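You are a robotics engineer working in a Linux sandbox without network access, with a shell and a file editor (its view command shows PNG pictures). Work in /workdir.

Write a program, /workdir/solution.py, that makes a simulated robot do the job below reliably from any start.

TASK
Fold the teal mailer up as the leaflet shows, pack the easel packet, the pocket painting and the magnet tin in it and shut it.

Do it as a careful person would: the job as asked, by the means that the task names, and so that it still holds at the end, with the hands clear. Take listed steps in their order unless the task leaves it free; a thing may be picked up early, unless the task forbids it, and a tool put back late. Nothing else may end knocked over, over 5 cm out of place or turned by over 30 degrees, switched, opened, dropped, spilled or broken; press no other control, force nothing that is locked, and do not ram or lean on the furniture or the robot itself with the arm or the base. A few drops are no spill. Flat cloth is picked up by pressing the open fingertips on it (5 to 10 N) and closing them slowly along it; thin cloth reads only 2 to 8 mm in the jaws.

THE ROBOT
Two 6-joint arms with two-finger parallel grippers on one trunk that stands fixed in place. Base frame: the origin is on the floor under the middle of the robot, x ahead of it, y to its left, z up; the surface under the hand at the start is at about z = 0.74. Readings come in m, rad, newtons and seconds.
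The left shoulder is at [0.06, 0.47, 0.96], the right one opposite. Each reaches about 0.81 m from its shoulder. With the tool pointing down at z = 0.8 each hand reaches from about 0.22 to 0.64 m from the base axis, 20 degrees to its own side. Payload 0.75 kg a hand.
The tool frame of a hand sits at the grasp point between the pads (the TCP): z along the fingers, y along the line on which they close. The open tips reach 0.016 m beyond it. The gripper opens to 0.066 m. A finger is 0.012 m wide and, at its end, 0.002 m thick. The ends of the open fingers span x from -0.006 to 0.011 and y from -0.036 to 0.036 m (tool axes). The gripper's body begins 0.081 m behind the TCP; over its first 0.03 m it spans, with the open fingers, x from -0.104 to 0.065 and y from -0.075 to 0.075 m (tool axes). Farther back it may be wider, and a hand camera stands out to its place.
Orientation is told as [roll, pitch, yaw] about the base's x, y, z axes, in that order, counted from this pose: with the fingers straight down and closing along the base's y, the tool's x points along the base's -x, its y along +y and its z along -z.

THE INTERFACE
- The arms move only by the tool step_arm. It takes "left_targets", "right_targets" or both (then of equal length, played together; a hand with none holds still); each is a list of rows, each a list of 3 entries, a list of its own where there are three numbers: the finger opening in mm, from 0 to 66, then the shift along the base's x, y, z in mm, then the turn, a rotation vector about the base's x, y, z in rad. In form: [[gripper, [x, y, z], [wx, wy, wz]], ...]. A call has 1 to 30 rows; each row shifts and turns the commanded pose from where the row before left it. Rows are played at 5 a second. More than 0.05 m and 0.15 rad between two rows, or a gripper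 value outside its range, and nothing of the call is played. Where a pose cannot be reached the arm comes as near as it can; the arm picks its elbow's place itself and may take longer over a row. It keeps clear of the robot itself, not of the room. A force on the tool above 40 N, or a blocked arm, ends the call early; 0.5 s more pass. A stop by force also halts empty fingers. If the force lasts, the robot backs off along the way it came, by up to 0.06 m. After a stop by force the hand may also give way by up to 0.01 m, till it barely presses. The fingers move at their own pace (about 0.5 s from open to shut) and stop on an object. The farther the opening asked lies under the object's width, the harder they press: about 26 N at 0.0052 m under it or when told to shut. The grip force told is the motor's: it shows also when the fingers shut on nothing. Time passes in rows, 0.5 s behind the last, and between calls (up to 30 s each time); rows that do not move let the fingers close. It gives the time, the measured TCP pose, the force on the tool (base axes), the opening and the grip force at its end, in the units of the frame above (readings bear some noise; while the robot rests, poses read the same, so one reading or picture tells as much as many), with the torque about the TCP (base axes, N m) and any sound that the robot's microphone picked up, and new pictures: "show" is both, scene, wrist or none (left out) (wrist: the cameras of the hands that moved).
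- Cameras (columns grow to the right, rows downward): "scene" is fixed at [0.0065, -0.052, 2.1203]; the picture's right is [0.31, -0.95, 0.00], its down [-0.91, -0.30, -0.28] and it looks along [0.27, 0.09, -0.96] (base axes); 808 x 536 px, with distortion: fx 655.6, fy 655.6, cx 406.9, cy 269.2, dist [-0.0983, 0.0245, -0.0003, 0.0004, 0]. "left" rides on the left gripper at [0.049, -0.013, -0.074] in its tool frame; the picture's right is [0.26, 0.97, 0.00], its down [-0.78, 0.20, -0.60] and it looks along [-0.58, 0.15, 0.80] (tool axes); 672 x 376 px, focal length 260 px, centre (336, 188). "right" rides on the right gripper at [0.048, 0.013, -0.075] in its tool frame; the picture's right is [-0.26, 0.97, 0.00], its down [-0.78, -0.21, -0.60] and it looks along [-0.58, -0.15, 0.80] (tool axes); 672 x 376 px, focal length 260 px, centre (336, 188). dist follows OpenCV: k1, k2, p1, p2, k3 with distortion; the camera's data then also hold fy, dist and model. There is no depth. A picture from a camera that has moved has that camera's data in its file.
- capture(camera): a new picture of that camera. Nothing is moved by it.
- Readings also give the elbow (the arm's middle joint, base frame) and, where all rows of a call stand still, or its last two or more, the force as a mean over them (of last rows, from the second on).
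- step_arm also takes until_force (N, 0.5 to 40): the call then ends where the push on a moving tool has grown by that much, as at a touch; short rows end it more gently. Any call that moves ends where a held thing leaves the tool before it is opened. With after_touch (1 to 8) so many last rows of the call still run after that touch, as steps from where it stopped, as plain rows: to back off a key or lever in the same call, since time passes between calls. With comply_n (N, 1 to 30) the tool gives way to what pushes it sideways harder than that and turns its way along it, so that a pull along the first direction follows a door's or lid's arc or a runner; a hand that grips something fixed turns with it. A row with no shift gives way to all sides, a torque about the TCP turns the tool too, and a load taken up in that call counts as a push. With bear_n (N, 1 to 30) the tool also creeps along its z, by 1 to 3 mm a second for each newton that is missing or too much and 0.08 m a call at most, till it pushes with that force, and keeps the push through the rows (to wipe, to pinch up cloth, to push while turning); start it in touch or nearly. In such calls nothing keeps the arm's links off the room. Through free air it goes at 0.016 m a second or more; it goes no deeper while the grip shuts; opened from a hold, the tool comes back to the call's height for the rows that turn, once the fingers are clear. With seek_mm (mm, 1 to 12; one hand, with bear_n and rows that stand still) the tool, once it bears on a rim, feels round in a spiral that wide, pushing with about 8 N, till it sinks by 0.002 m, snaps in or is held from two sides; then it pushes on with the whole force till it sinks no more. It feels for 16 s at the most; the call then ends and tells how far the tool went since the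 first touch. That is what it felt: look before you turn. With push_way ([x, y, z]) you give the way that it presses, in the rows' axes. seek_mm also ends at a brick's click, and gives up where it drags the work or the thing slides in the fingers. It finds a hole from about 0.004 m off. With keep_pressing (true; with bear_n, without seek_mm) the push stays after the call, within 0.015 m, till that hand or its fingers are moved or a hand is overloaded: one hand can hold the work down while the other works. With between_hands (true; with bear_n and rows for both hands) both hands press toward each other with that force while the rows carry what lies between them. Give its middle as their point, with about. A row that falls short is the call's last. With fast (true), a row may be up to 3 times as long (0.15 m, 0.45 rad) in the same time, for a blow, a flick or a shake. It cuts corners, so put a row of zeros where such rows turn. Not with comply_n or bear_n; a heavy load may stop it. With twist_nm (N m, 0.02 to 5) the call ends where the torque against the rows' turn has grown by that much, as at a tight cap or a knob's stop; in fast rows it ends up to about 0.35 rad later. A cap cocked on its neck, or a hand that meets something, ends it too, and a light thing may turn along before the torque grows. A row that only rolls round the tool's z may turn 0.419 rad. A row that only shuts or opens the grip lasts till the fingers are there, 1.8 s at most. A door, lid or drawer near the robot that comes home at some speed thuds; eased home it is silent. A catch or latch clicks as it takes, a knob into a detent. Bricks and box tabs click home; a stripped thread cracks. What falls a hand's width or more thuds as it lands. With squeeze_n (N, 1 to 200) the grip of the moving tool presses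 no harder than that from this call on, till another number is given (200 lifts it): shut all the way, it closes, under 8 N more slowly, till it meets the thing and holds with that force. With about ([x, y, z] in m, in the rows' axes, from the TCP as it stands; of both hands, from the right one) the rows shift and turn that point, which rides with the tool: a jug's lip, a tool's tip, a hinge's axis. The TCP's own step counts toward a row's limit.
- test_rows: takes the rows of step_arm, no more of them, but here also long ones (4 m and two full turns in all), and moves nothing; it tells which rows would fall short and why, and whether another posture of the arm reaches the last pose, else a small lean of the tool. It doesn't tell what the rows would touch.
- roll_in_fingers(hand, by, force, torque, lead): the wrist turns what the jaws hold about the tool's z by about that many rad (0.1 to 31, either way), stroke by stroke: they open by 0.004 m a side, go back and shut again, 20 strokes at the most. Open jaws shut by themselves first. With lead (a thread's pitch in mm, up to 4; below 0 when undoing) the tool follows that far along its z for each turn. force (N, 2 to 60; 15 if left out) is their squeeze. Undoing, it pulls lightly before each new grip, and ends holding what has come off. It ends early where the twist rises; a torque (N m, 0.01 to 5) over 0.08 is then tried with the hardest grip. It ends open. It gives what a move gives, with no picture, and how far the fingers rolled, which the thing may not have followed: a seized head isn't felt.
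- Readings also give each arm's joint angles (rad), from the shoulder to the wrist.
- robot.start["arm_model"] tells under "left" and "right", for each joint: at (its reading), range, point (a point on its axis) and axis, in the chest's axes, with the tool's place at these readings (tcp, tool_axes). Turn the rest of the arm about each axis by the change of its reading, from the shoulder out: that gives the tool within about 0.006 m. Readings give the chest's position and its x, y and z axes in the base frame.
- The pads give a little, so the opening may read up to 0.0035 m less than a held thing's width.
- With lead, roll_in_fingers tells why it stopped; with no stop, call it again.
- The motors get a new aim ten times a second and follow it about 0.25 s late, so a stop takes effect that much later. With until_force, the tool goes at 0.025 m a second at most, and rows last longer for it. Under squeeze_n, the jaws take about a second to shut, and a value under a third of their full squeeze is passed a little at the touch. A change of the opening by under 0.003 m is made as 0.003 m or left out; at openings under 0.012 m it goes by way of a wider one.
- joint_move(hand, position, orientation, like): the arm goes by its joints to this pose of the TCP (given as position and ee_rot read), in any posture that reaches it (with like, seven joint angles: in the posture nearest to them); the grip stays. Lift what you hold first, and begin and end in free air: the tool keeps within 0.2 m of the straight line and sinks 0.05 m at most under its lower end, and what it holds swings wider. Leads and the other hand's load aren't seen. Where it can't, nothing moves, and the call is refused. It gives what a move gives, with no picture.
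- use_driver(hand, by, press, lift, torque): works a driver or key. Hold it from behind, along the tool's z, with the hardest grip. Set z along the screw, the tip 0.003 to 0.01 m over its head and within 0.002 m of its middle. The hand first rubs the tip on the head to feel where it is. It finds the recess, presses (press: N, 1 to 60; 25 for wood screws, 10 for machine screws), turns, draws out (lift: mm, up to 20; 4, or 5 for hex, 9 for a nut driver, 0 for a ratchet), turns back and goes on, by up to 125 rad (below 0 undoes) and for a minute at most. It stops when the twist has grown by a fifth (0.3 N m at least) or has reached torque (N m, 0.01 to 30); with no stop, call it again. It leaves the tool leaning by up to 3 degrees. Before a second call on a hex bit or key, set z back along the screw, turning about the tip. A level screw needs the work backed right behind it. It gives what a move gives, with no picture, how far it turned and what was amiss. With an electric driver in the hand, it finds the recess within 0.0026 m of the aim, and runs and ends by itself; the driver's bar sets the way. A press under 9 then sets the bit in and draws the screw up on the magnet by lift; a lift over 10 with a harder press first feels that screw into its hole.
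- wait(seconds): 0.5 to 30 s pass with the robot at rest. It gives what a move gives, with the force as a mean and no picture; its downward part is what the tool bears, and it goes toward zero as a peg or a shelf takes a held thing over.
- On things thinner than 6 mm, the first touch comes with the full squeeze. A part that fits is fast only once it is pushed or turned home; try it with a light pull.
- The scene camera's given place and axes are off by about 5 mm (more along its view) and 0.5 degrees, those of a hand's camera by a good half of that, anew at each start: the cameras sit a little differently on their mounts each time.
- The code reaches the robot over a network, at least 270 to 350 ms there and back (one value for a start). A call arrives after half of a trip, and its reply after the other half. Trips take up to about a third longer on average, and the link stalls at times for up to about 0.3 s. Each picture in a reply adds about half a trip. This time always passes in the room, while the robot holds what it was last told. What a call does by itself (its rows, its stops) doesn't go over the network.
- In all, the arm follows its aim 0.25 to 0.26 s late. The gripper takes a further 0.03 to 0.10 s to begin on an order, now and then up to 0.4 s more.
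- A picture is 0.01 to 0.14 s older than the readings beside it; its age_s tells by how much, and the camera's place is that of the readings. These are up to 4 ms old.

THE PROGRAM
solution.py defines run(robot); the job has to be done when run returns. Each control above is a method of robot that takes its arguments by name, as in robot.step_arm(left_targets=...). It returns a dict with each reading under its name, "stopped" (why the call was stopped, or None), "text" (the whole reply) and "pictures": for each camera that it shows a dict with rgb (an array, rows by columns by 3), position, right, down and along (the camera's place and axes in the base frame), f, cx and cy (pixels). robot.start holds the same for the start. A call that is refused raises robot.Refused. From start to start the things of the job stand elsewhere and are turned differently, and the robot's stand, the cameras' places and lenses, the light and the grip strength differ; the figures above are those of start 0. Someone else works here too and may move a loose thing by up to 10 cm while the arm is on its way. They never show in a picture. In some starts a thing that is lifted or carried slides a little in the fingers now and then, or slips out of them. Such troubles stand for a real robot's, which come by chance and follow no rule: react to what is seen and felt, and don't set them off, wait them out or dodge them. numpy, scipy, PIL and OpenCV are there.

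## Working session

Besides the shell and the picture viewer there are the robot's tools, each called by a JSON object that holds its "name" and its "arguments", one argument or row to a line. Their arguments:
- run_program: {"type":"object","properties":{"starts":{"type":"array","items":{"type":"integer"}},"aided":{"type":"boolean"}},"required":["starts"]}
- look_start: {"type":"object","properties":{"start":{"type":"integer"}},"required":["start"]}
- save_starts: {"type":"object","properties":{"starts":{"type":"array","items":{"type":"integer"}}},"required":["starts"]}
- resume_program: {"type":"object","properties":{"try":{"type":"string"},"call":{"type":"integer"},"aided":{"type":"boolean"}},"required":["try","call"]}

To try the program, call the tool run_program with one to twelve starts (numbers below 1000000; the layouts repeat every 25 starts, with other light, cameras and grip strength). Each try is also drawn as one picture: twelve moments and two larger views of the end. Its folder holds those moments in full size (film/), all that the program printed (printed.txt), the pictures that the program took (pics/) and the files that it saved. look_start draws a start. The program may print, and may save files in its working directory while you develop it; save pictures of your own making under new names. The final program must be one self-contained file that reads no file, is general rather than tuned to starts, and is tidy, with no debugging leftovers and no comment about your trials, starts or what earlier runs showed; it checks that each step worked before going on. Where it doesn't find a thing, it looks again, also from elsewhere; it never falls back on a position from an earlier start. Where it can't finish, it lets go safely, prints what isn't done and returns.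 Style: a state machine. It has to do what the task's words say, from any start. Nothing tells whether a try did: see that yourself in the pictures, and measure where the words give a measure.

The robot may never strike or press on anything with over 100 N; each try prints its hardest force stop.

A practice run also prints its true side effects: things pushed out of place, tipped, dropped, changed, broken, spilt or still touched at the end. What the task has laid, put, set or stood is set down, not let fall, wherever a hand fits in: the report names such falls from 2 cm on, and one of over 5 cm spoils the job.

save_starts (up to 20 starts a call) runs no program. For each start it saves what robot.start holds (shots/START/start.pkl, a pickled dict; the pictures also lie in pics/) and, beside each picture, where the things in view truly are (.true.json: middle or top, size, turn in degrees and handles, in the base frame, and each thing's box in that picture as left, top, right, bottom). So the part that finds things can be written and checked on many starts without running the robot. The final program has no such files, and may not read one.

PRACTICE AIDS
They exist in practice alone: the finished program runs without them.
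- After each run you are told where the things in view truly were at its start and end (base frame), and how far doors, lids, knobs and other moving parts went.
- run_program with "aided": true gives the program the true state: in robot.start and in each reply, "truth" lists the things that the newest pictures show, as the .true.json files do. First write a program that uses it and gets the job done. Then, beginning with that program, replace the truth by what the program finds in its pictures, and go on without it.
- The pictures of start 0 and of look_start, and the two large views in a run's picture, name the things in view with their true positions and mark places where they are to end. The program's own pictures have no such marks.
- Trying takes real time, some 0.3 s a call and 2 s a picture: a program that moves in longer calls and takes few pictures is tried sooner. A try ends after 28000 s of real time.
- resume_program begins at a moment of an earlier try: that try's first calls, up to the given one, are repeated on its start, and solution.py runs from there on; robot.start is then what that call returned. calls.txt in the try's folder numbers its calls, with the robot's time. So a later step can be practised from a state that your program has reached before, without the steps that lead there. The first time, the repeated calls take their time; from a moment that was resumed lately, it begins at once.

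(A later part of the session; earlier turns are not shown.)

View /workdir/v/a.png

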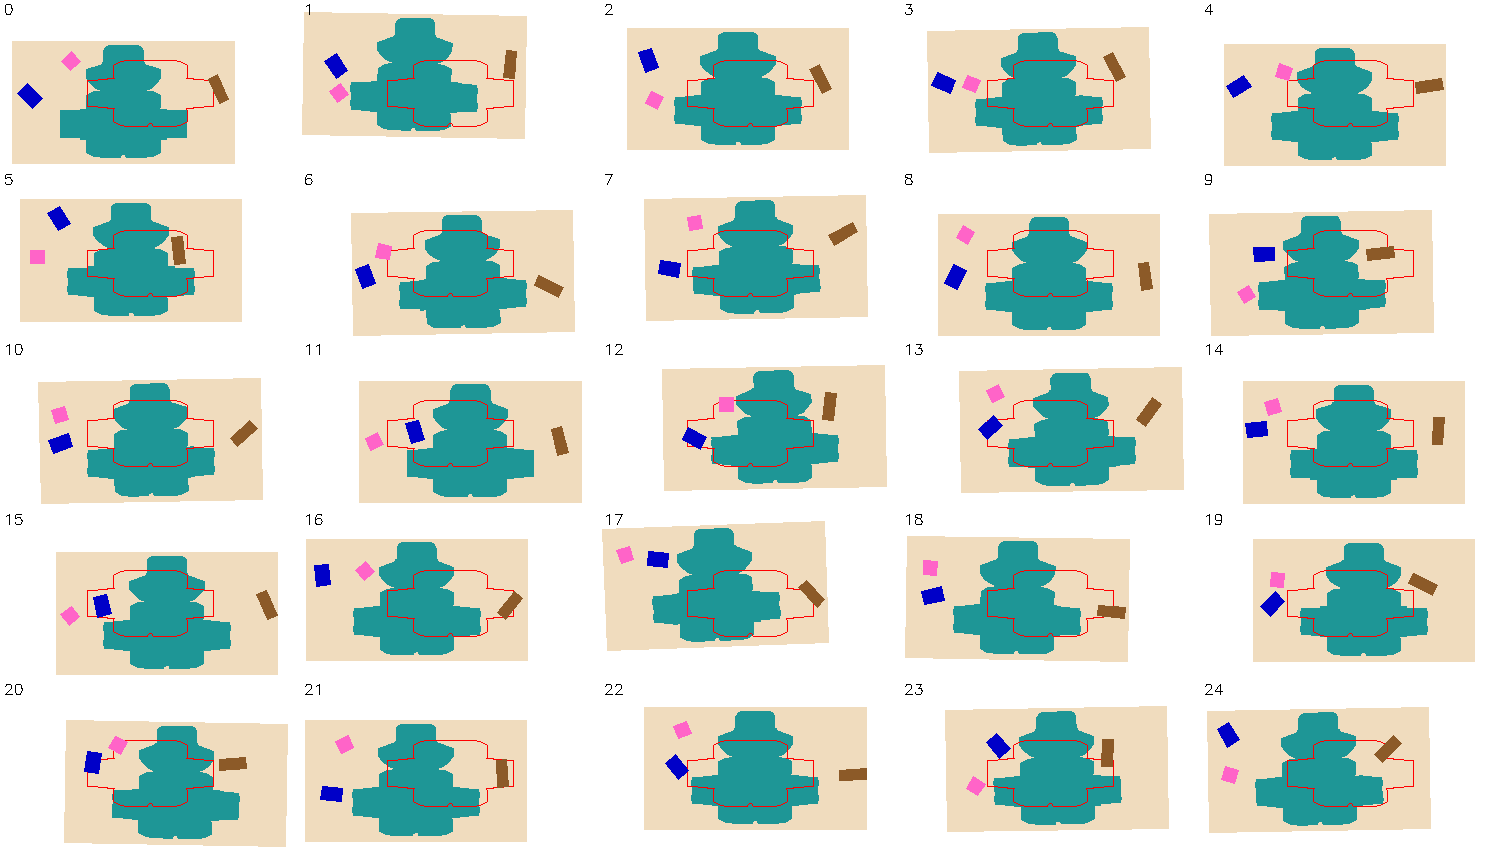

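```bash
cd /workdir && ls && wc -l src/* *.py
```

```text
D.pkl
V.pkl
build.py
dev.py
dry.py
e.py
fit0.py
fit1.py
fit2.py
fit3.py
fit4.py
gen.py
kin.py
lib0.py
lib1.py
mont.py
off.py
p.sh
pics
poses.txt
pv.py
runs
sel.py
shots
solution.py
src
start0
t.py
t2.py
t3.py
v
  260 src/a_core.py
   63 src/b_mailer.py
  157 src/c_vision.py
   89 src/d_job.py
   13 build.py
   50 dev.py
   46 dry.py
   20 e.py
   69 fit0.py
   30 fit1.py
   39 fit2.py
   24 fit3.py
   26 fit4.py
   19 gen.py
   28 kin.py
   34 lib0.py
   45 lib1.py
   12 mont.py
    7 off.py
   15 pv.py
    9 sel.py
  640 solution.py
   19 t.py
   14 t2.py
   18 t3.py
 1746 total
```

```bash
cd /workdir && cat src/a_core.py src/b_mailer.py
```

```text
"""Fold the teal mailer, pack three things into it and shut it.

Lengths are in mm, crease and tool angles in degrees, joint angles in rad.
The mailer's frame has its origin on the board under the middle of the floor
panel, x towards the lid, y to the left and z up.
"""
from collections import namedtuple

import cv2
import numpy as np
from scipy.optimize import least_squares
from scipy.spatial.transform import Rotation

LEFT, RIGHT = 1, -1
NAME = {LEFT: "left", RIGHT: "right"}


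class Trouble(Exception):
    """A step did not work out."""


# ---------------------------------------------------------------- geometry

def skew(v):
    return np.array([[0.0, -v[2], v[1]], [v[2], 0.0, -v[0]], [-v[1], v[0], 0.0]])


def spin(vector):
    """The rotation matrix of a rotation vector."""
    return cv2.Rodrigues(np.asarray(vector, float))[0]


def spin_of(matrix):
    """The rotation vector of a rotation matrix."""
    return Rotation.from_matrix(matrix).as_rotvec()


def rx(angle):
    return spin([np.radians(angle), 0, 0])


def ry(angle):
    return spin([0, np.radians(angle), 0])


def rz(angle):
    return spin([0, 0, np.radians(angle)])


def sin(angle):
    return np.sin(np.radians(angle))


def cos(angle):
    return np.cos(np.radians(angle))


def unit(v):
    return v / (np.linalg.norm(v, axis=-1, keepdims=True) + 1e-12)


def frame(rotation=np.eye(3), origin=(0, 0, 0)):
    pose = np.eye(4)
    pose[:3, :3], pose[:3, 3] = rotation, origin
    return pose


def inverse(pose):
    return frame(pose[:3, :3].T, -pose[:3, :3].T @ pose[:3, 3])


def carry(pose, points):
    return np.asarray(points, float) @ pose[:3, :3].T + pose[:3, 3]


def nudge(six):
    """A small motion: three shifts in mm and a rotation vector in degrees."""
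    return frame(spin(np.radians(six[3:])), six[:3])


def nudge_of(pose):
    return np.r_[pose[:3, 3], np.degrees(spin_of(pose[:3, :3]))]


def yaw_of(pose):
    return np.degrees(np.arctan2(pose[1, 0], pose[0, 0]))


DOWN = np.diag([-1.0, 1.0, -1.0])


def tool(yaw=0.0, out=0.0, back=0.0):
    """The right tool pointing down, turned by yaw, then leaning out and away from the robot."""
    return ry(back) @ rx(out) @ rz(yaw) @ DOWN


# -------------------------------------------------------------------- arms

TIP = (3.0, 0.0, 16.0)
OPEN = 66.0

# A place for the tool's point `at`, the tool's turn, the finger gap and the force to exert.
Way = namedtuple("Way", "place turn gap at force", defaults=(None, None, TIP, (0, 0, 0)))


class Arm:
    """Kinematics of one arm, with its calibration and the state of its command."""

    JOINTS = [0, 1, 3, 4, 5, 6]
    PLAY = np.radians([0.2, 0.78, 0.6, 0.24, 0.2, 0.38])
    SAG = np.radians([0.0, 0.15, 0.17, 1.3, 0.4, 0.0])
    STIFFNESS = np.array([66.0, 300.0, 250.0, 40.0, 75.0, 14.0])

    def __init__(self, side, start):
        self.side, self.name = side, NAME[side]
        model = start["arm_model"][self.name]
        chest = np.array(start["chest position"]) * 1000
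        self.axes = unit(np.array(model["axis"])[self.JOINTS])
        self.points = np.array(model["point"])[self.JOINTS] * 1000 + chest
        self.zero = np.array(model["at"])[self.JOINTS]
        self.range = np.array(model["range"])[self.JOINTS]
        self.end = frame(spin(spin_of(np.array(model["tool_axes"]).T)), np.array(model["tcp"]) * 1000 + chest)
        self.errors = np.zeros(18)
        self.read(start)
        self.aimed = self.q.copy()
        self.command = self.chain(self.q - self.sag(self.q))[0]
        self.slack = np.zeros(6)
        self.load = np.zeros(3)
        self.gap_aimed = OPEN

    def read(self, reply):
        turn = Rotation.from_euler("xyz", reply[self.name + "_ee_rot"]).as_matrix() @ DOWN
        self.reading = frame(turn, np.array(reply[self.name + "_position"]) * 1000)
        self.q = self.solve(self.reading, np.array(reply[self.name + "_joint angles"])[self.JOINTS])[0]
        self.gap = reply[self.name + "_finger_gap"] * 1000
        self.force = np.array(reply[self.name + "_force"])

    def chain(self, q):
        """The tool's pose as the motors tell it, and a point and the axis of each joint."""
        turn, shift, points, axes = np.eye(3), np.zeros(3), [], []
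        for point, axis, angle in zip(self.points, self.axes, q - self.zero):
            points.append(turn @ point + shift)
            axes.append(turn @ axis)
            turn = turn @ spin(axis * angle)
            shift = points[-1] - turn @ point
        return frame(turn, shift) @ self.end, np.array(points), np.array(axes)

    def solve(self, pose, q):
        """The joint angles near q for a pose, and by how much they miss it."""
        for _ in range(25):
            now, points, axes = self.chain(q)
            miss = np.r_[pose[:3, 3] - now[:3, 3], 200 * spin_of(pose[:3, :3] @ now[:3, :3].T)]
            if np.linalg.norm(miss) < 0.02:
                break
            jac = np.r_[np.cross(axes, now[:3, 3] - points).T, 200 * axes.T]
            step = np.linalg.solve(jac.T @ jac + 9 * np.eye(6), jac.T @ miss)
            q = q + step * min(1.0, 0.4 / (abs(step).max() + 1e-9))
        return q, np.linalg.norm(miss)

    def sag(self, q):
        """How far the links' weight pulls each joint off its command."""
        pose, p, axes = self.chain(q)
        masses = [(1, 0.79, 0.3 * p[1] + 0.7 * p[2]), (2, 0.32, (p[2] + p[3]) / 2), (3, 0.41, (p[3] + p[4]) / 2),
                  (4, 0.115, (p[4] + p[5]) / 2), (5, 0.59, carry(pose, (-24, 0, -91)))]
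        torque = np.zeros(6)
        for last, mass, centre in masses:
            lever = (centre - p[:last + 1]) * mass * 0.00981
            torque[:last + 1] += axes[:last + 1, 1] * lever[:, 0] - axes[:last + 1, 0] * lever[:, 1]
        return torque * self.SAG

    def stand(self, errors):
        foot = frame(origin=self.points[1])
        return foot @ nudge(errors[6:12]) @ inverse(foot)

    def true_pose(self, q=None, errors=None):
        errors = self.errors if errors is None else errors
        return self.stand(errors) @ self.chain((self.q if q is None else q) + np.radians(errors[:6]))[0]

    def joints_for(self, pose, q):
        q, miss = self.solve(inverse(self.stand(self.errors)) @ pose, q + np.radians(self.errors[:6]))
        q = q - np.radians(self.errors[:6])
        if miss > 0.5 or q[2] < 0.42 or (q < self.range[:, 0] + 0.03).any() or (q > self.range[:, 1] - 0.03).any():
            raise Trouble(f"a pose is out of the {self.name} arm's reach")
        return q

    def course(self, ways, speed):
        """Cut ways into steps: (joint angles, finger gap, force, the point that exerts it)."""
        steps, q, gap, load = [], self.aimed, self.gap_aimed, self.load
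        pose = self.true_pose(q)
        for way in ways:
            at, turn = np.array(way.at, float), pose[:3, :3]
            begin = carry(pose, at)
            shift = np.zeros(3) if way.place is None else way.place - begin
            swing = np.zeros(3) if way.turn is None else spin_of(way.turn @ turn.T)
            gap = gap if way.gap is None else way.gap
            count = int(max(np.linalg.norm(shift) / speed, np.linalg.norm(swing) / 0.115)) + 1
            for part in np.arange(1, count + 1) / count:
                now = spin(swing * part) @ turn
                pose = frame(now, begin + shift * part - now @ at)
                q = self.joints_for(pose, q)
                steps.append((q, gap, load + (way.force - load) * part, at))
            load = np.array(way.force, float)
        return steps

    def row(self, q, gap, load, at):
        """The row for one step, led ahead of the joints' friction, sag and give."""
        self.slack = np.clip(self.slack + (q - self.aimed) / 0.001, -1, 1)
        pose, points, axes = self.chain(q)
        give = np.cross(axes, carry(pose, at) - points) @ load / 1000 / self.STIFFNESS
        command = self.chain(q - self.sag(q) + self.slack * self.PLAY + give)[0]
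        shift = command[:3, 3] - self.command[:3, 3]
        swing = spin_of(command[:3, :3] @ self.command[:3, :3].T)
        shift *= min(1.0, 49.5 / (np.linalg.norm(shift) + 1e-9))
        swing *= min(1.0, 0.149 / (np.linalg.norm(swing) + 1e-9))
        self.command = frame(spin(swing) @ self.command[:3, :3], self.command[:3, 3] + shift)
        self.aimed, self.gap_aimed, self.load = q, gap, load
        return [float(gap), shift.tolist(), swing.tolist()]


class Rig:
    """Both arms, moved along ways that are given in the base frame."""

    def __init__(self, robot):
        self.robot, self.reply = robot, robot.start
        self.arms = {side: Arm(side, robot.start) for side in NAME}

    def call(self, control, **arguments):
        try:
            self.reply = getattr(self.robot, control)(**arguments)
        except self.robot.Refused as refusal:
            raise Trouble(f"{control} was refused: {refusal}")
        for arm in self.arms.values():
            arm.read(self.reply)
        return self.reply

    def jump(self, side, pose):
        """Go to a pose by the joints; after this the commanded pose is known exactly."""
        arm = self.arms[side]
        arm.aimed = arm.q
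        q = arm.course([Way(pose[:3, 3], pose[:3, :3], at=(0, 0, 0))], 40)[-1][0]
        command = arm.chain(q - arm.sag(q))[0]
        arm.command, arm.aimed, arm.slack, arm.load = command, q, np.zeros(6), np.zeros(3)
        self.call("joint_move", hand=arm.name, position=(command[:3, 3] / 1000).tolist(),
                  orientation=Rotation.from_matrix(command[:3, :3] @ DOWN).as_euler("xyz").tolist(),
                  like=np.insert(q, 2, 0.0).tolist())

    def move(self, ways, speed=32.0, show="none", **options):
        """Play the ways of one hand or of both, given as {side: [Way, ...]}."""
        courses = {side: self.arms[side].course(ways[side], speed) for side in ways}
        length = max(map(len, courses.values()))
        for first in range(0, length, 30):
            span = range(first, min(first + 30, length))
            rows = {NAME[side] + "_targets": [self.arms[side].row(*steps[min(i, len(steps) - 1)]) for i in span]
                    for side, steps in courses.items()}
            reply = self.call("step_arm", show=show if span.stop == length else "none", **rows, **options)
            if reply["stopped"] or "out of reach" in reply["text"]:
                for side in ways:
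                    self.jump(side, self.arms[side].true_pose())
                raise Trouble(f"a move ended early: {reply['stopped'] or 'out of reach'}")
        return reply


# ------------------------------------------------------------------ mailer

BOARD_Z = 748.8
CARD = 2.9
HALF_X, HALF_Y = 54.0, 88.2

Panel = namedtuple("Panel", "parent pivot axis outline")


def mirrored(half):
    """A whole outline from its left half, anticlockwise."""
    half = np.array(half, float)
    return np.r_[half, half[::-1] * [1, -1]]


def cut_panels():
    """The panels of the flat blank, each after the one that it hangs on."""
    panels = {
        "floor": Panel(None, (0, 0), (0, 1), mirrored([(54, 88.2), (-54, 88.2)])),
        "front": Panel("floor", (-54, 0), (0, 1), mirrored([(-54, 85), (-123, 85), (-123, 11.2), (-115, 8), (-112, 2)])),
        "back": Panel("floor", (54, 0), (0, -1), mirrored([(123, 85), (54, 85)])),
        "lid": Panel("back", (123, 0), (0, -1), mirrored([(228, 77), (123, 77)])),
        "flap": Panel("lid", (228, 0), (0, -1),
                      mirrored([(291.1, 52.3), (287.7, 63.2), (278.4, 70.8), (268.4, 72.6), (228, 72.5)])),
    }
    ear = np.array([(121.2, 85), (119.4, 110.6), (105.2, 135.2), (61, 135.2), (57.2, 131.5), (57.2, 85)])
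    wing = [(222, 77), (200.4, 137.4), (170.3, 137.4), (150.3, 121.8), (136.9, 106.9), (129.8, 94.5), (124.9, 77)]
    inner = [(51.3, 164.2), (48.4, 231.8), (38, 231.8), (37, 234.8), (18, 234.8), (17, 231.8)]
    inner += [(-x, y) for x, y in inner[::-1]]
    for side, name in NAME.items():
        for part, parent, pivot, outline in (
                ("front ear", "front", 85, ear[::-1] * [-1, 1]),
                ("back ear", "back", 85, ear),
                ("wing", "lid", 77, wing),
                ("outer", "floor", 88.2, [(55.5, 88.2), (55.5, 157.3), (-55.5, 157.3), (-55.5, 88.2)]),
                ("top", name + " outer", 157.3, [(51.5, 157.3), (51.3, 164.2), (-51.3, 164.2), (-51.5, 157.3)]),
                ("inner", name + " top", 164.2, inner)):
            outline = (np.array(outline, float) * [1, side])[::side]
            panels[f"{name} {part}"] = Panel(parent, (0, pivot * side), (side, 0), outline)
    return panels


PANELS = cut_panels()
BLANK = mirrored([
    (291.1, 52.3), (287.7, 63.2), (278.4, 70.8), (268.4, 72.6), (228, 72.5), (228, 77), (222, 77.3), (200.4, 137.4),
    (170.3, 137.4), (150.3, 121.8), (136.9, 106.9), (129.8, 94.5), (124.9, 77.3), (123, 77), (123, 85), (121.1, 85.1),
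    (119.4, 110.6), (105.2, 135.2), (61, 135.2), (55.5, 131.5), (55.5, 160), (51.5, 160), (48.4, 231.8), (38, 231.8),
    (37, 234.8), (18, 234.8), (17, 231.8), (-17, 231.8), (-18, 234.8), (-37, 234.8), (-38, 231.8), (-48.4, 231.8),
    (-51.5, 160), (-55.5, 160), (-55.5, 131.5), (-61, 135.2), (-105.2, 135.2), (-119.4, 110.6), (-121.1, 85.1),
    (-123, 85), (-123, 11.2), (-115, 8), (-112, 2)])


def panel_poses(pose, angles):
    """Where the flat blank's coordinates of each panel lie when the creases have these angles."""
    poses = {"floor": pose}
    for name, panel in PANELS.items():
        if panel.parent:
            pivot = np.array([*panel.pivot, CARD / 2])
            turn = spin(np.array([*panel.axis, 0]) * np.radians(angles[name]))
            poses[name] = poses[panel.parent] @ frame(turn, pivot - turn @ pivot)
    return poses
```

```bash
cd /workdir && cat src/c_vision.py src/d_job.py
```

```text
# ----------------------------------------------------------------- cameras

class View:
    """A picture of a hand's camera, with the arm's state when it was taken."""

    def __init__(self, picture, arm):
        self.arm, self.q, self.gap = arm, arm.q, arm.gap
        self.rgb, self.f = picture["rgb"], picture["f"]
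        self.centre = np.array([picture["cx"], picture["cy"]]) - 0.5
        axes = spin(spin_of(np.array([picture[key] for key in ("right", "down", "along")]).T))
        self.mount = inverse(arm.reading) @ frame(axes, np.array(picture["position"]) * 1000)

    def pose(self, errors=None):
        errors = self.arm.errors if errors is None else errors
        return self.arm.true_pose(self.q, errors) @ self.mount @ nudge(errors[12:])

    def pixels(self, points):
        """The pixels of points that are given in the camera's frame."""
        return points[..., :2] / np.maximum(points[..., 2:], 1.0) * self.f + self.centre

    def smooth(self):
        return cv2.GaussianBlur(self.rgb.astype(np.float32), (0, 0), 0.7)


def sample(image, pixels):
    pixels = np.clip(pixels, -9, 9999).astype(np.float32)
    return cv2.remap(image, pixels[..., 0], pixels[..., 1], cv2.INTER_LINEAR)


def is_teal(rgb):
    red, green, blue = rgb[..., 0], rgb[..., 1], rgb[..., 2]
    return np.minimum(green, blue * 1.25) - red > 0.09 * (red + green + blue + 15)


def is_wood(rgb):
    red, green, blue = rgb[..., 0], rgb[..., 1], rgb[..., 2]
    return (red - blue > 0.07 * (red + green + blue + 15)) & (red > 55)


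def blank_edges(step=3.0):
    """Points along the flat blank's outline and its outward normals there."""
    points, normals = [], []
    for a, b in zip(BLANK, np.roll(BLANK, -1, 0)):
        length, along = np.linalg.norm(b - a), unit(b - a)
        for distance in np.arange(2.5, length - 2.5, step) if length > 8 else ():
            points.append(a + along * distance)
            normals.append((along[1], -along[0], 0))
    return np.array(points), np.array(normals)


def search_blank(view):
    """Where the flat blank roughly lies in a view, by trying all places and turns."""
    cell, corner = 5.0, np.array([-200.0, -700.0])
    x, y = np.meshgrid(np.arange(240) * cell + corner[0], np.arange(280) * cell + corner[1], indexing="ij")
    rgb = sample(view.smooth(), view.pixels(carry(inverse(view.pose()), np.dstack([x, y, 0 * x + BOARD_Z]))))
    votes = is_teal(rgb).astype(np.float32) - is_wood(rgb)
    best = (0.0, None)
    for yaw in range(-30, 31, 2):
        shape = np.zeros((131, 131), np.float32)
        outline = BLANK @ rz(yaw)[:2, :2].T / cell + 65
        cv2.fillPoly(shape, [np.round(outline[:, ::-1] * 16).astype(np.int32)], 1.0, shift=4)
        _, score, _, (column, row) = cv2.minMaxLoc(cv2.matchTemplate(votes, shape / shape.sum(), cv2.TM_CCORR))
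        if score > best[0]:
            best = (score, frame(rz(yaw), [*(corner + cell * (np.array([row, column]) + 65)), BOARD_Z]))
    return best[1] if best[0] > 0.15 else None


def fit_blank(view, guess):
    """The camera's pose in the flat blank's frame and a weight matrix for it, or None."""
    points, normals = blank_edges()
    image, camera = view.smooth(), inverse(guess) @ view.pose()
    for reach in (20, 14, 8, 4, 3):
        facing = ((camera[:2, 3] - points) * normals[:, :2]).sum(1) > 0
        edge = np.c_[points, np.where(facing, 0, CARD)]
        seen = carry(inverse(camera), edge)
        pixels = view.pixels(seen)
        along = unit(view.pixels(carry(inverse(camera), edge + np.cross([0, 0, 0.1], normals))) - pixels)
        across = np.c_[-along[:, 1], along[:, 0]]
        offsets = np.arange(-reach - 5, reach + 5.1, 0.5)
        rgb = sample(image, pixels[:, None] + across[:, None] * offsets[:, None])
        teal, wood, slope = is_teal(rgb), is_wood(rgb), np.gradient(rgb[..., 0], axis=1)
        score = slope[:, 10:-10] * (teal[:, :-20] | teal[:, 5:-15]) * (wood[:, 15:-5] & wood[:, 18:-2])
        found = np.flatnonzero((score.max(1) > 3) & (seen[:, 2] > 30))
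        if len(found) < 80:
            return None
        near = score[found].argmax(1)[:, None] + np.arange(7, 14)
        weight = np.maximum(slope[found[:, None], near], 0) ** 2
        hits = pixels[found] + across[found] * ((offsets[near] * weight).sum(1) / weight.sum(1))[:, None]

        def misses(six):
            moved = view.pixels(carry(inverse(nudge(six)), seen[found]))
            return np.r_[((moved - hits) * across[found]).sum(1), six * reach * np.repeat([0.01, 0.035], 3)]

        fit = least_squares(misses, np.zeros(6), loss="cauchy", f_scale=max(0.4, reach / 6), max_nfev=15)
        camera = camera @ nudge(fit.x)
    if np.mean(abs(fit.fun) < 0.6) < 0.75:
        return None
    spread = np.linalg.inv(fit.jac.T @ fit.jac) * 0.25 + np.diag(np.repeat([0.3, 0.1], 3) ** 2)
    return camera, np.linalg.cholesky(np.linalg.inv(spread)).T


FINGER_EDGES = np.array([[(14.1, 14.7, -12.9), (8.3, 2.1, 16.3)], [(7.4, 0, 16), (-1.4, 0, 16)],
                         [(-1.4, 0, 16), (-18.3, 4.7, -30.3)]])


def fit_fingers(views):
    """A function that tells how badly a camera mount error fits the open fingers' outline."""
    view = views[0]
    image = cv2.GaussianBlur(np.percentile([v.rgb[..., 1] for v in views], 80, axis=0).astype(np.float32), (0, 0), 1)
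    runs = np.repeat(FINGER_EDGES[:, 1] - FINGER_EDGES[:, 0], 10, 0)
    points = np.repeat(FINGER_EDGES[:, 0], 10, 0) + runs * np.tile(np.linspace(0.1, 0.9, 10), 3)[:, None]
    points = points + [0, view.gap / 2, 0]
    points, runs = np.r_[points, points * [1, -1, 1]], np.r_[runs, runs * [-1, 1, -1]]

    def project(six, what=points):
        return view.pixels(carry(inverse(view.mount @ nudge(six)), what))

    def misses(six):
        return ((project(six) - hits) * across).sum(1)

    shift = np.zeros(3)
    for reach in (25, 16, 8, 4, 3):
        six = np.r_[shift, 0, 0, 0]
        along = unit(project(six, points + runs * 0.01) - project(six))
        across, offsets = np.c_[-along[:, 1], along[:, 0]], np.arange(-reach, reach, 0.25)
        slope = np.gradient(np.log(sample(image, project(six)[:, None] + across[:, None] * offsets[:, None]) + 60), axis=1)
        hits = project(six) + across * offsets[slope.argmax(1)][:, None]
        shift = least_squares(lambda s: misses(np.r_[s, 0, 0, 0]), shift, loss="cauchy", f_scale=reach / 4).x
    return misses


def calibrate(sightings, pose):
    """Fit both arms' errors and the blank's pose to (view, camera pose, weight) triples."""
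    arms = {view.arm.side: view.arm for view, _, _ in sightings}
    fingers = {side: fit_fingers([v for v, _, _ in sightings if v.arm.side == side]) for side in arms}
    spread = np.array([0.7, 0.4, 0.4, 2, 2, 4, 2, 2, 2, 0.25, 0.25, 0.25, 3, 3, 3, 0.25, 0.25, 0.25])

    def unpack(x):
        return pose @ nudge([x[0], x[1], 0, 0, 0, x[2]]), dict(zip(arms, x[3:].reshape(-1, 18) * spread))

    def misses(x):
        blank, errors = unpack(x)
        parts = [share * weight @ nudge_of(inverse(blank @ camera) @ view.pose(errors[view.arm.side]))
                 for share, (view, camera, weight) in zip(trust, sightings)]
        return np.concatenate(parts + [fingers[side](errors[side][12:]) * 0.3 for side in arms] + [x[3:]])

    x, trust = np.zeros(3 + 18 * len(arms)), np.ones(len(sightings))
    for _ in range(3):
        fit = least_squares(misses, x, x_scale=100.0, max_nfev=4)
        x, off = fit.x, np.linalg.norm(fit.fun[:6 * len(trust)].reshape(-1, 6), axis=1) / trust
        trust = np.minimum(1.0, 6.0 / off)
    blank, errors = unpack(x)
    for side, arm in arms.items():
        arm.errors = errors[side]
    return blank, np.median(off)


# --------------------------------------------------------------------- job

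MIRROR = np.diag([1.0, -1.0, 1.0])
TCP = (0.0, 0.0, 0.0)
PARK = Way((330, -300, 960), tool(45, 5), OPEN, TCP)
SURVEY = [((300, -150, 900), tool(-10, 15)), ((370, -140, 850), tool(20, 45)), ((320, -220, 855), tool(75, 0, -10)),
          ((420, -90, 870), tool(95, 25, 15)), ((480, -230, 915), tool(125, 20)), ((400, -130, 885), tool(175, 25, -10))]


def placed(way, side, pose=np.eye(4)):
    """A way that is written for the right hand in some frame, for either hand in the base frame."""
    mirror = MIRROR if side == LEFT else np.eye(3)
    turn = pose[:3, :3] @ mirror
    return Way(None if way.place is None else turn @ way.place + pose[:3, 3],
               None if way.turn is None else turn @ way.turn @ mirror, way.gap, mirror @ way.at, turn @ way.force)


class Job:
    def __init__(self, robot):
        self.rig = Rig(robot)
        self.pose = None
        self.angles = dict.fromkeys(PANELS, 0.0)

    def go(self, side, *ways, **options):
        """Move one hand along ways that are written for the right hand in the mailer's frame."""
        return self.rig.move({side: [placed(way, side, self.pose) for way in ways]}, **options)

    def view(self, side):
        return View(self.rig.reply["pictures"][NAME[side]], self.rig.arms[side])

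    def survey(self):
        sightings = []
        for side in NAME:
            way = placed(PARK, side)
            self.rig.jump(side, frame(way.turn, way.place))
        for side in NAME:
            for place, turn in SURVEY:
                shift = np.zeros(3) if self.pose is None else (self.pose[:3, 3] - [335, 0, BOARD_Z]) * 0.4
                self.rig.move({side: [placed(Way(place, turn, OPEN, TCP), side, frame(origin=shift))]}, 45, "wrist")
                view = self.view(side)
                guess = search_blank(view)
                fit = None if guess is None else fit_blank(view, guess)
                if fit:
                    self.pose = guess
                    sightings.append((view, *fit))
            self.rig.move({side: [placed(PARK, side)]}, 45)
        self.pose, miss = calibrate(sightings, self.pose)
        print("calib", len(sightings), miss, self.pose[:3, 3], yaw_of(self.pose))

    def on(self, panel, point, angle=None, **others):
        """Where a point of the flat blank lies in the mailer's frame when its panel has this angle."""
        angles = {**self.angles, **others}
        if angle is not None:
            angles[panel] = angle
        return carry(panel_poses(np.eye(4), angles)[panel], point)

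    def park(self, side):
        self.rig.move({side: [placed(PARK, side)]}, 45)

    def hold(self, side, place, turn, gap=60.0, force=12.0):
        above = np.add(place, (0, 0, 20))
        self.go(side, Way(above, turn, gap))
        self.go(side, Way(place), Way(place, force=(0, 0, -force / 2)), Way(place, force=(0, 0, -force)), speed=8)

    def lift_edge(self, side, panel, edge, turn, angle=40.0, gap=30.0, push=5.5):
        """Raise a flat panel by pressing one fingertip against its edge."""
        edge, corner = np.array([*edge, 1.0]), (3, -gap / 2, 16)
        axis = np.array([*PANELS[panel].axis, 0])
        inward, down = np.cross(axis, [0, 0, 1]), np.array([0, 0, -1.0])
        self.go(side, Way(edge - 8 * inward - 15 * down, turn, gap, corner))
        self.go(side, Way(edge - 8 * inward, at=corner), Way(edge - 8 * inward, at=corner, force=3 * down), speed=6)
        self.go(side, Way(edge, at=corner, force=3 * down + 2 * inward),
                Way(edge, at=corner, force=3 * down + push * inward), speed=3)
        arc = []
        for a in np.linspace(0, angle, 9):
            place = self.on(panel, edge, a)
            arc.append(Way(place, spin(axis * np.radians(max(0, a - 10) * 0.6)) @ turn, at=corner,
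                           force=push * (self.on(panel, edge + inward, a) - place)))
        self.go(side, *arc, speed=5, show="wrist")
        self.go(side, Way(self.on(panel, edge - 12 * inward, angle), gap=60, at=corner), speed=6)

    def fork(self, panel, point, angles, heading, gap=5.0):
        """The way to a point of a panel with a finger on each side of it, pointing about along heading."""
        pose = panel_poses(np.eye(4), {**self.angles, **angles})[panel]
        across = pose[:3, 2]
        along = unit(heading - across * (across @ heading))
        return Way(carry(pose, (*point, CARD / 2)), np.c_[np.cross(across, along), across, along], gap)
```

```bash
cd /workdir && cat dev.py build.py e.py dry.py pv.py off.py p.sh
```

```text
# ======================= development harness (not part of the final program)
import pickle, base64, zlib, traceback, sys
np.set_printoptions(suppress=True,linewidth=220,precision=1)
SH={'front wall':'F','back wall':'B','lid':'Lid','tuck flap':'T','left outer wall':'LO','left wall top':'LT','left inner wall':'LI','right outer wall':'RO','right wall top':'RT','right inner wall':'RI','left front ear':'LFe','left back ear':'LBe','right front ear':'RFe','right back ear':'RBe','left lid wing':'LW','right lid wing':'RW'}
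DEV={'n':0,'log':[],'job':None,'quiet':False}
def truth_line(r):
    o=''
    for t in r.get('truth',[]):
        if t['name']=='teal mailer': o=f"M{np.array(t['centre'])*1000} y{t['yaw']+90:.0f} t{t['tilt']} "+o
        if 'now' in t and abs(t['now'])>1.4: o+=f"{SH[t['name'][12:]]}={t['now']:.0f} "
    return o
_call=Rig.call
def dev_call(self,control,**a):
    DEV['n']+=1
    r=_call(self,control,**a); job=DEV['job']; s=''
    P=np.eye(4) if job.pose is None else inverse(job.pose)
    for side,arm in self.arms.items():
        if arm.name+'_targets' in a or a.get('hand')==arm.name:
            p=carry(P@arm.true_pose(),TIP); s+=f" {arm.name[0]}{p} e{p-carry(P@arm.true_pose(arm.aimed),TIP)} F{arm.force.round()} g{arm.gap:.1f}"
    ex=[l for l in r['text'].split('\n') if not l.startswith(('left_','right_','time','chest','left joints','right joints','stops so','picture')) and l.strip()]
    if not DEV['quiet'] or r['stopped']: print(DEV['n'],f"t{r['time']:.0f}"+s,'|',truth_line(r),ex or '')
    DEV['log'].append(dict(n=DEV['n'],control=control,args=a,reply=r,state=snapshot()))
    return r
Rig.call=dev_call
def snapshot():
    job=DEV['job']
    return pickle.dumps(dict(n=DEV['n'],job={k:v for k,v in job.__dict__.items() if k!='rig'},arms={k:v.__dict__ for k,v in job.rig.arms.items()}))
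def checkpoint(name):
    open(f'ck_{name}.pkl','wb').write(snapshot()); print('== checkpoint',name,'call',DEV['n'])
def wait(t): DEV['job'].rig.call('wait',seconds=t)
def run(robot):
    if STATE is None: job=Job(robot)
    else:
        st=pickle.loads(zlib.decompress(base64.b64decode(STATE))); job=Job.__new__(Job); job.__dict__.update(st['job']); DEV['n']=st['n']
        job.rig=Rig.__new__(Rig); job.rig.robot=robot; job.rig.reply=robot.start; job.rig.arms={}
        for k,d in st['arms'].items():
            job.rig.arms[k]=Arm.__new__(Arm); job.rig.arms[k].__dict__.update(d)
    DEV['job']=job
    try: experiment(job)
    except Exception: print(traceback.format_exc()[-900:])
    pickle.dump(DEV['log'],open('log.pkl','wb'))
    print('\n'*2000)
def truth(name):
    if DEV.get("dry"): return 50
    for t in DEV['job'].rig.reply.get('truth',[]):
        if SH.get(t['name'][12:])==name: return t['now']
def tip(side,at=TIP):
    job=DEV['job']; return carry(inverse(job.pose)@job.rig.arms[side].true_pose(),at)
# build.py exp.py [run_number checkpoint|call]  -> solution.py ;  build.py  -> final
import sys,glob,base64,zlib,pickle
def state(run,ck):
    d=glob.glob(f'runs/{run}*'); assert len(d)==1,d
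    if ck.isdigit(): b=[e['state'] for e in pickle.load(open(d[0]+'/log.pkl','rb')) if e['n']==int(ck)][0]
    else: b=open(f'{d[0]}/ck_{ck}.pkl','rb').read()
    print('resume',d[0][5:],'call',pickle.loads(b)['n']); return b
if __name__=='__main__':
    src=''.join(open(f).read() for f in sorted(glob.glob('src/*.py')))
    if len(sys.argv)>1:
        st=base64.b64encode(zlib.compress(state(*sys.argv[2:4]))).decode() if len(sys.argv)>2 else None
        src+=open('dev.py').read()+f'STATE={st!r}\n'+open(sys.argv[1]).read()
    compile(src,'solution.py','exec'); open('solution.py','w').write(src)
def experiment(job):
    ear='right back ear'; at=(3,2,16); p=(85,-122,0); DEV['quiet']=True; lo=25
    T=lambda b: tool(0,np.interp(b,[60,150],[35,25]))
    def push(a,t):
        nonlocal lo
        job.go(RIGHT,*[Way(job.on(ear,p,b),T(b),at=at) for b in np.linspace(lo,a,8)],speed=12)
        s=truth_line(job.rig.reply)
        if t: wait(t)
        lo=.5*a-25
        job.go(RIGHT,*[Way(job.on(ear,p,b),T(b),at=at) for b in np.linspace(a,lo,5)],speed=25)
        print(a,t,s,'->',truth('RBe'))
    for a,t in ((90,30),(110,0),(130,0),(130,3),(150,0),(150,3),(150,10),(175,0),(175,10)): push(a,t)
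    wait(20); print(truth('RBe'))
    q=(85,-125,2.9); at2=(3,-2,16); R=tool(0,10)
    job.go(RIGHT,Way((85,-115,65),R),Way((85,-55,65)),Way(job.on(ear,q,140),at=at2),speed=15)
    for a in (90,70,45,20):
        job.go(RIGHT,*[Way(job.on(ear,q,b),at=at2) for b in np.linspace(140,a,6)],speed=20); s=truth('RBe')
        job.go(RIGHT,*[Way(job.on(ear,q,b),at=at2) for b in np.linspace(a,140,6)],speed=20); print('back',s,truth('RBe'))
    job.go(RIGHT,Way((85,-55,65)),Way((85,-140,65)),Way((85,-140,20),T(0)),speed=15); lo=25
    for a,t in ((90,0),(110,0),(130,0)): push(a,t)
# kinematic dry run of solution.py (built with a STATE): reach + clearances per move
import sys,os
exec(open('/workdir/solution.py').read())
def boxpts(x,y,z,st=7):
    g=[np.linspace(a,b,max(2,int(abs(b-a)/st)+1)) for a,b in (x,y,z)]
    P=np.stack(np.meshgrid(*g,indexing='ij'),-1); m=np.zeros(P.shape[:3],bool); m[[0,-1]]=1; m[:,[0,-1]]=1; m[:,:,[0,-1]]=1
    return P[m]
def parts(side,gap):
    f=[]
    for z in np.arange(-10,-71,-5.):
        x0=np.interp(z,[-70,-55,-50,16],[-20,-20,-27,-1.4]); x1=np.interp(z,[-70,-55,-45,-33,16],[20,20,28,18,7.5])
        o=np.interp(z,[-70,-50,-29,16],[25,25,19.5,2]); i=np.interp(z,[-50,16],[6.5,0])
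        f+=[(x,s*(gap/2+y),z) for x in np.linspace(x0,x1,5) for y in (i,(i+o)/2,o) for s in (1,-1)]
    return dict(fing=np.array(f),**BODY[side])
BODY={s:dict(rail=boxpts((-28,28),(-75,75),(-98,-72)),d405=boxpts((-115,-60),(-24,24),(-138,-92)),cam=boxpts((40,65),(-s*13-18,-s*13+18),(-95,-70)),wrist=boxpts((-30,30),(-30,30),(-220,-98),12)) for s in (1,-1)}
def panel_dist(P,pose,outline):
    L=carry(inverse(pose),P); a=outline; b=np.roll(a,-1,0); d=b-a
    t=np.clip(((L[:,None,:2]-a)*d).sum(2)/(d*d).sum(1),0,1); e=np.linalg.norm(L[:,None,:2]-a-t[...,None]*d,axis=2).min(1)
    x,y=L[:,:1],L[:,1:2]; ins=(((a[:,1]>y)!=(b[:,1]>y))&(x<d[:,0]*(y-a[:,1])/(d[:,1]+1e-9)+a[:,0])).sum(1)%2==1
    return np.hypot(np.where(ins,0,e),np.maximum(abs(L[:,2]-1.45)-1.45,0)).min()
def dry_move(self,ways,speed=32.,show='none',**o):
    job=DEV['job']; C={s:self.arms[s].course(ways[s],speed) for s in ways}; n=max(map(len,C.values())); near={}; Q={s:[] for s in C}
    def note(k,d,lim):
        if d<lim: near[k]=min(near.get(k,99),round(float(d)))
    PP=panel_poses(job.pose,job.angles)
    for i in range(n):
        for s in C: self.arms[s].row(*C[s][min(i,len(C[s])-1)]); self.arms[s].q=self.arms[s].aimed; self.arms[s].gap=self.arms[s].gap_aimed; Q[s].append(self.arms[s].q)
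        G={s:{k:carry(a.true_pose(),v) for k,v in parts(s,a.gap_aimed).items()} for s,a in self.arms.items()}
        from scipy.spatial import cKDTree
        note('hands',cKDTree(np.vstack(list(G[1].values()))).query(np.vstack(list(G[-1].values())))[0].min(),35)
        for s in C:
            for k,P in G[s].items():
                note(k+'/board',P[:,2].min()-BOARD_Z,8 if k=='fing' else 20); note(k+'/plate',np.maximum(P[:,0]-178,P[:,2]-836).min(),15)
                for name,p in PANELS.items():
                    if name not in DEV.get('skip',()): note(k+'/'+name,panel_dist(P,PP[name],p.outline),3 if k=='fing' else 10)
    DEV['n']+=1
    print(DEV['n'],n,*[f"{NAME[s][0]}{carry(inverse(job.pose)@self.arms[s].true_pose(),TIP).round()} el{min(q[2] for q in Q[s]):.2f} wr{min(q[4] for q in Q[s]):.2f}-{max(q[4] for q in Q[s]):.2f} ro{Q[s][-1][5]:.1f}" for s in C],near or '')
    return self.reply
def dry_call(self,c,**a):
    for arm in self.arms.values(): arm.q=arm.aimed
    return self.reply
Rig.move=dry_move; Rig.call=dry_call; DEV['dry']=True
def checkpoint(n): print('==',n)
class R: start=pickle.load(open('/workdir/shots/22/start.pkl','rb'))
if __name__=='__main__':
    os.chdir('/tmp'); run(R)
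# pv.py run call[:cam] ... -> v/a.png
import sys,pickle,glob,cv2,numpy as np
f=glob.glob(f'/workdir/runs/{sys.argv[1]}*/log.pkl')[0]; L={e['n']:e for e in pickle.load(open(f,'rb'))}
ims=[]
for a in sys.argv[2:]:
    n,*c=a.split(':'); P=L[int(n)]['reply']['pictures']
    for k in P:
        if c and k[0] not in c[0]: continue
        im=P[k]['rgb'].copy()
        if len(c)>1:
            x,y,w=map(int,c[1].split(',')); h=w*376//672; im=im[max(0,y-h//2):y+h//2,max(0,x-w//2):x+w//2]
        im=cv2.resize(im,(672,376),interpolation=cv2.INTER_CUBIC); cv2.putText(im,f'{n} {k}',(5,18),0,.6,(255,0,0),2); ims.append(im)
if len(ims)%2 and len(ims)>1: ims.append(ims[0]*0)
out=ims[0] if len(ims)==1 else np.vstack([np.hstack(ims[i:i+2]) for i in range(0,len(ims),2)])
cv2.imwrite('/workdir/v/a.png',out[...,::-1])
import pickle,time,glob,sys
exec(''.join(open(f).read() for f in sorted(glob.glob('/workdir/src/*.py'))))
np.set_printoptions(suppress=True,linewidth=200,precision=2)
def start(s): return pickle.load(open(f'/workdir/shots/{s%25}/start.pkl','rb'))
def log(n): 
    f=glob.glob(f'/workdir/runs/{n}*/log.pkl'); assert len(f)==1,f
    return pickle.load(open(f[0],'rb'))
#!/bin/bash
d=$(ls -d runs/${1:-}* | tail -1); echo $d; grep -v '^$' $d/printed.txt | cut -c1-${2:-190}
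```

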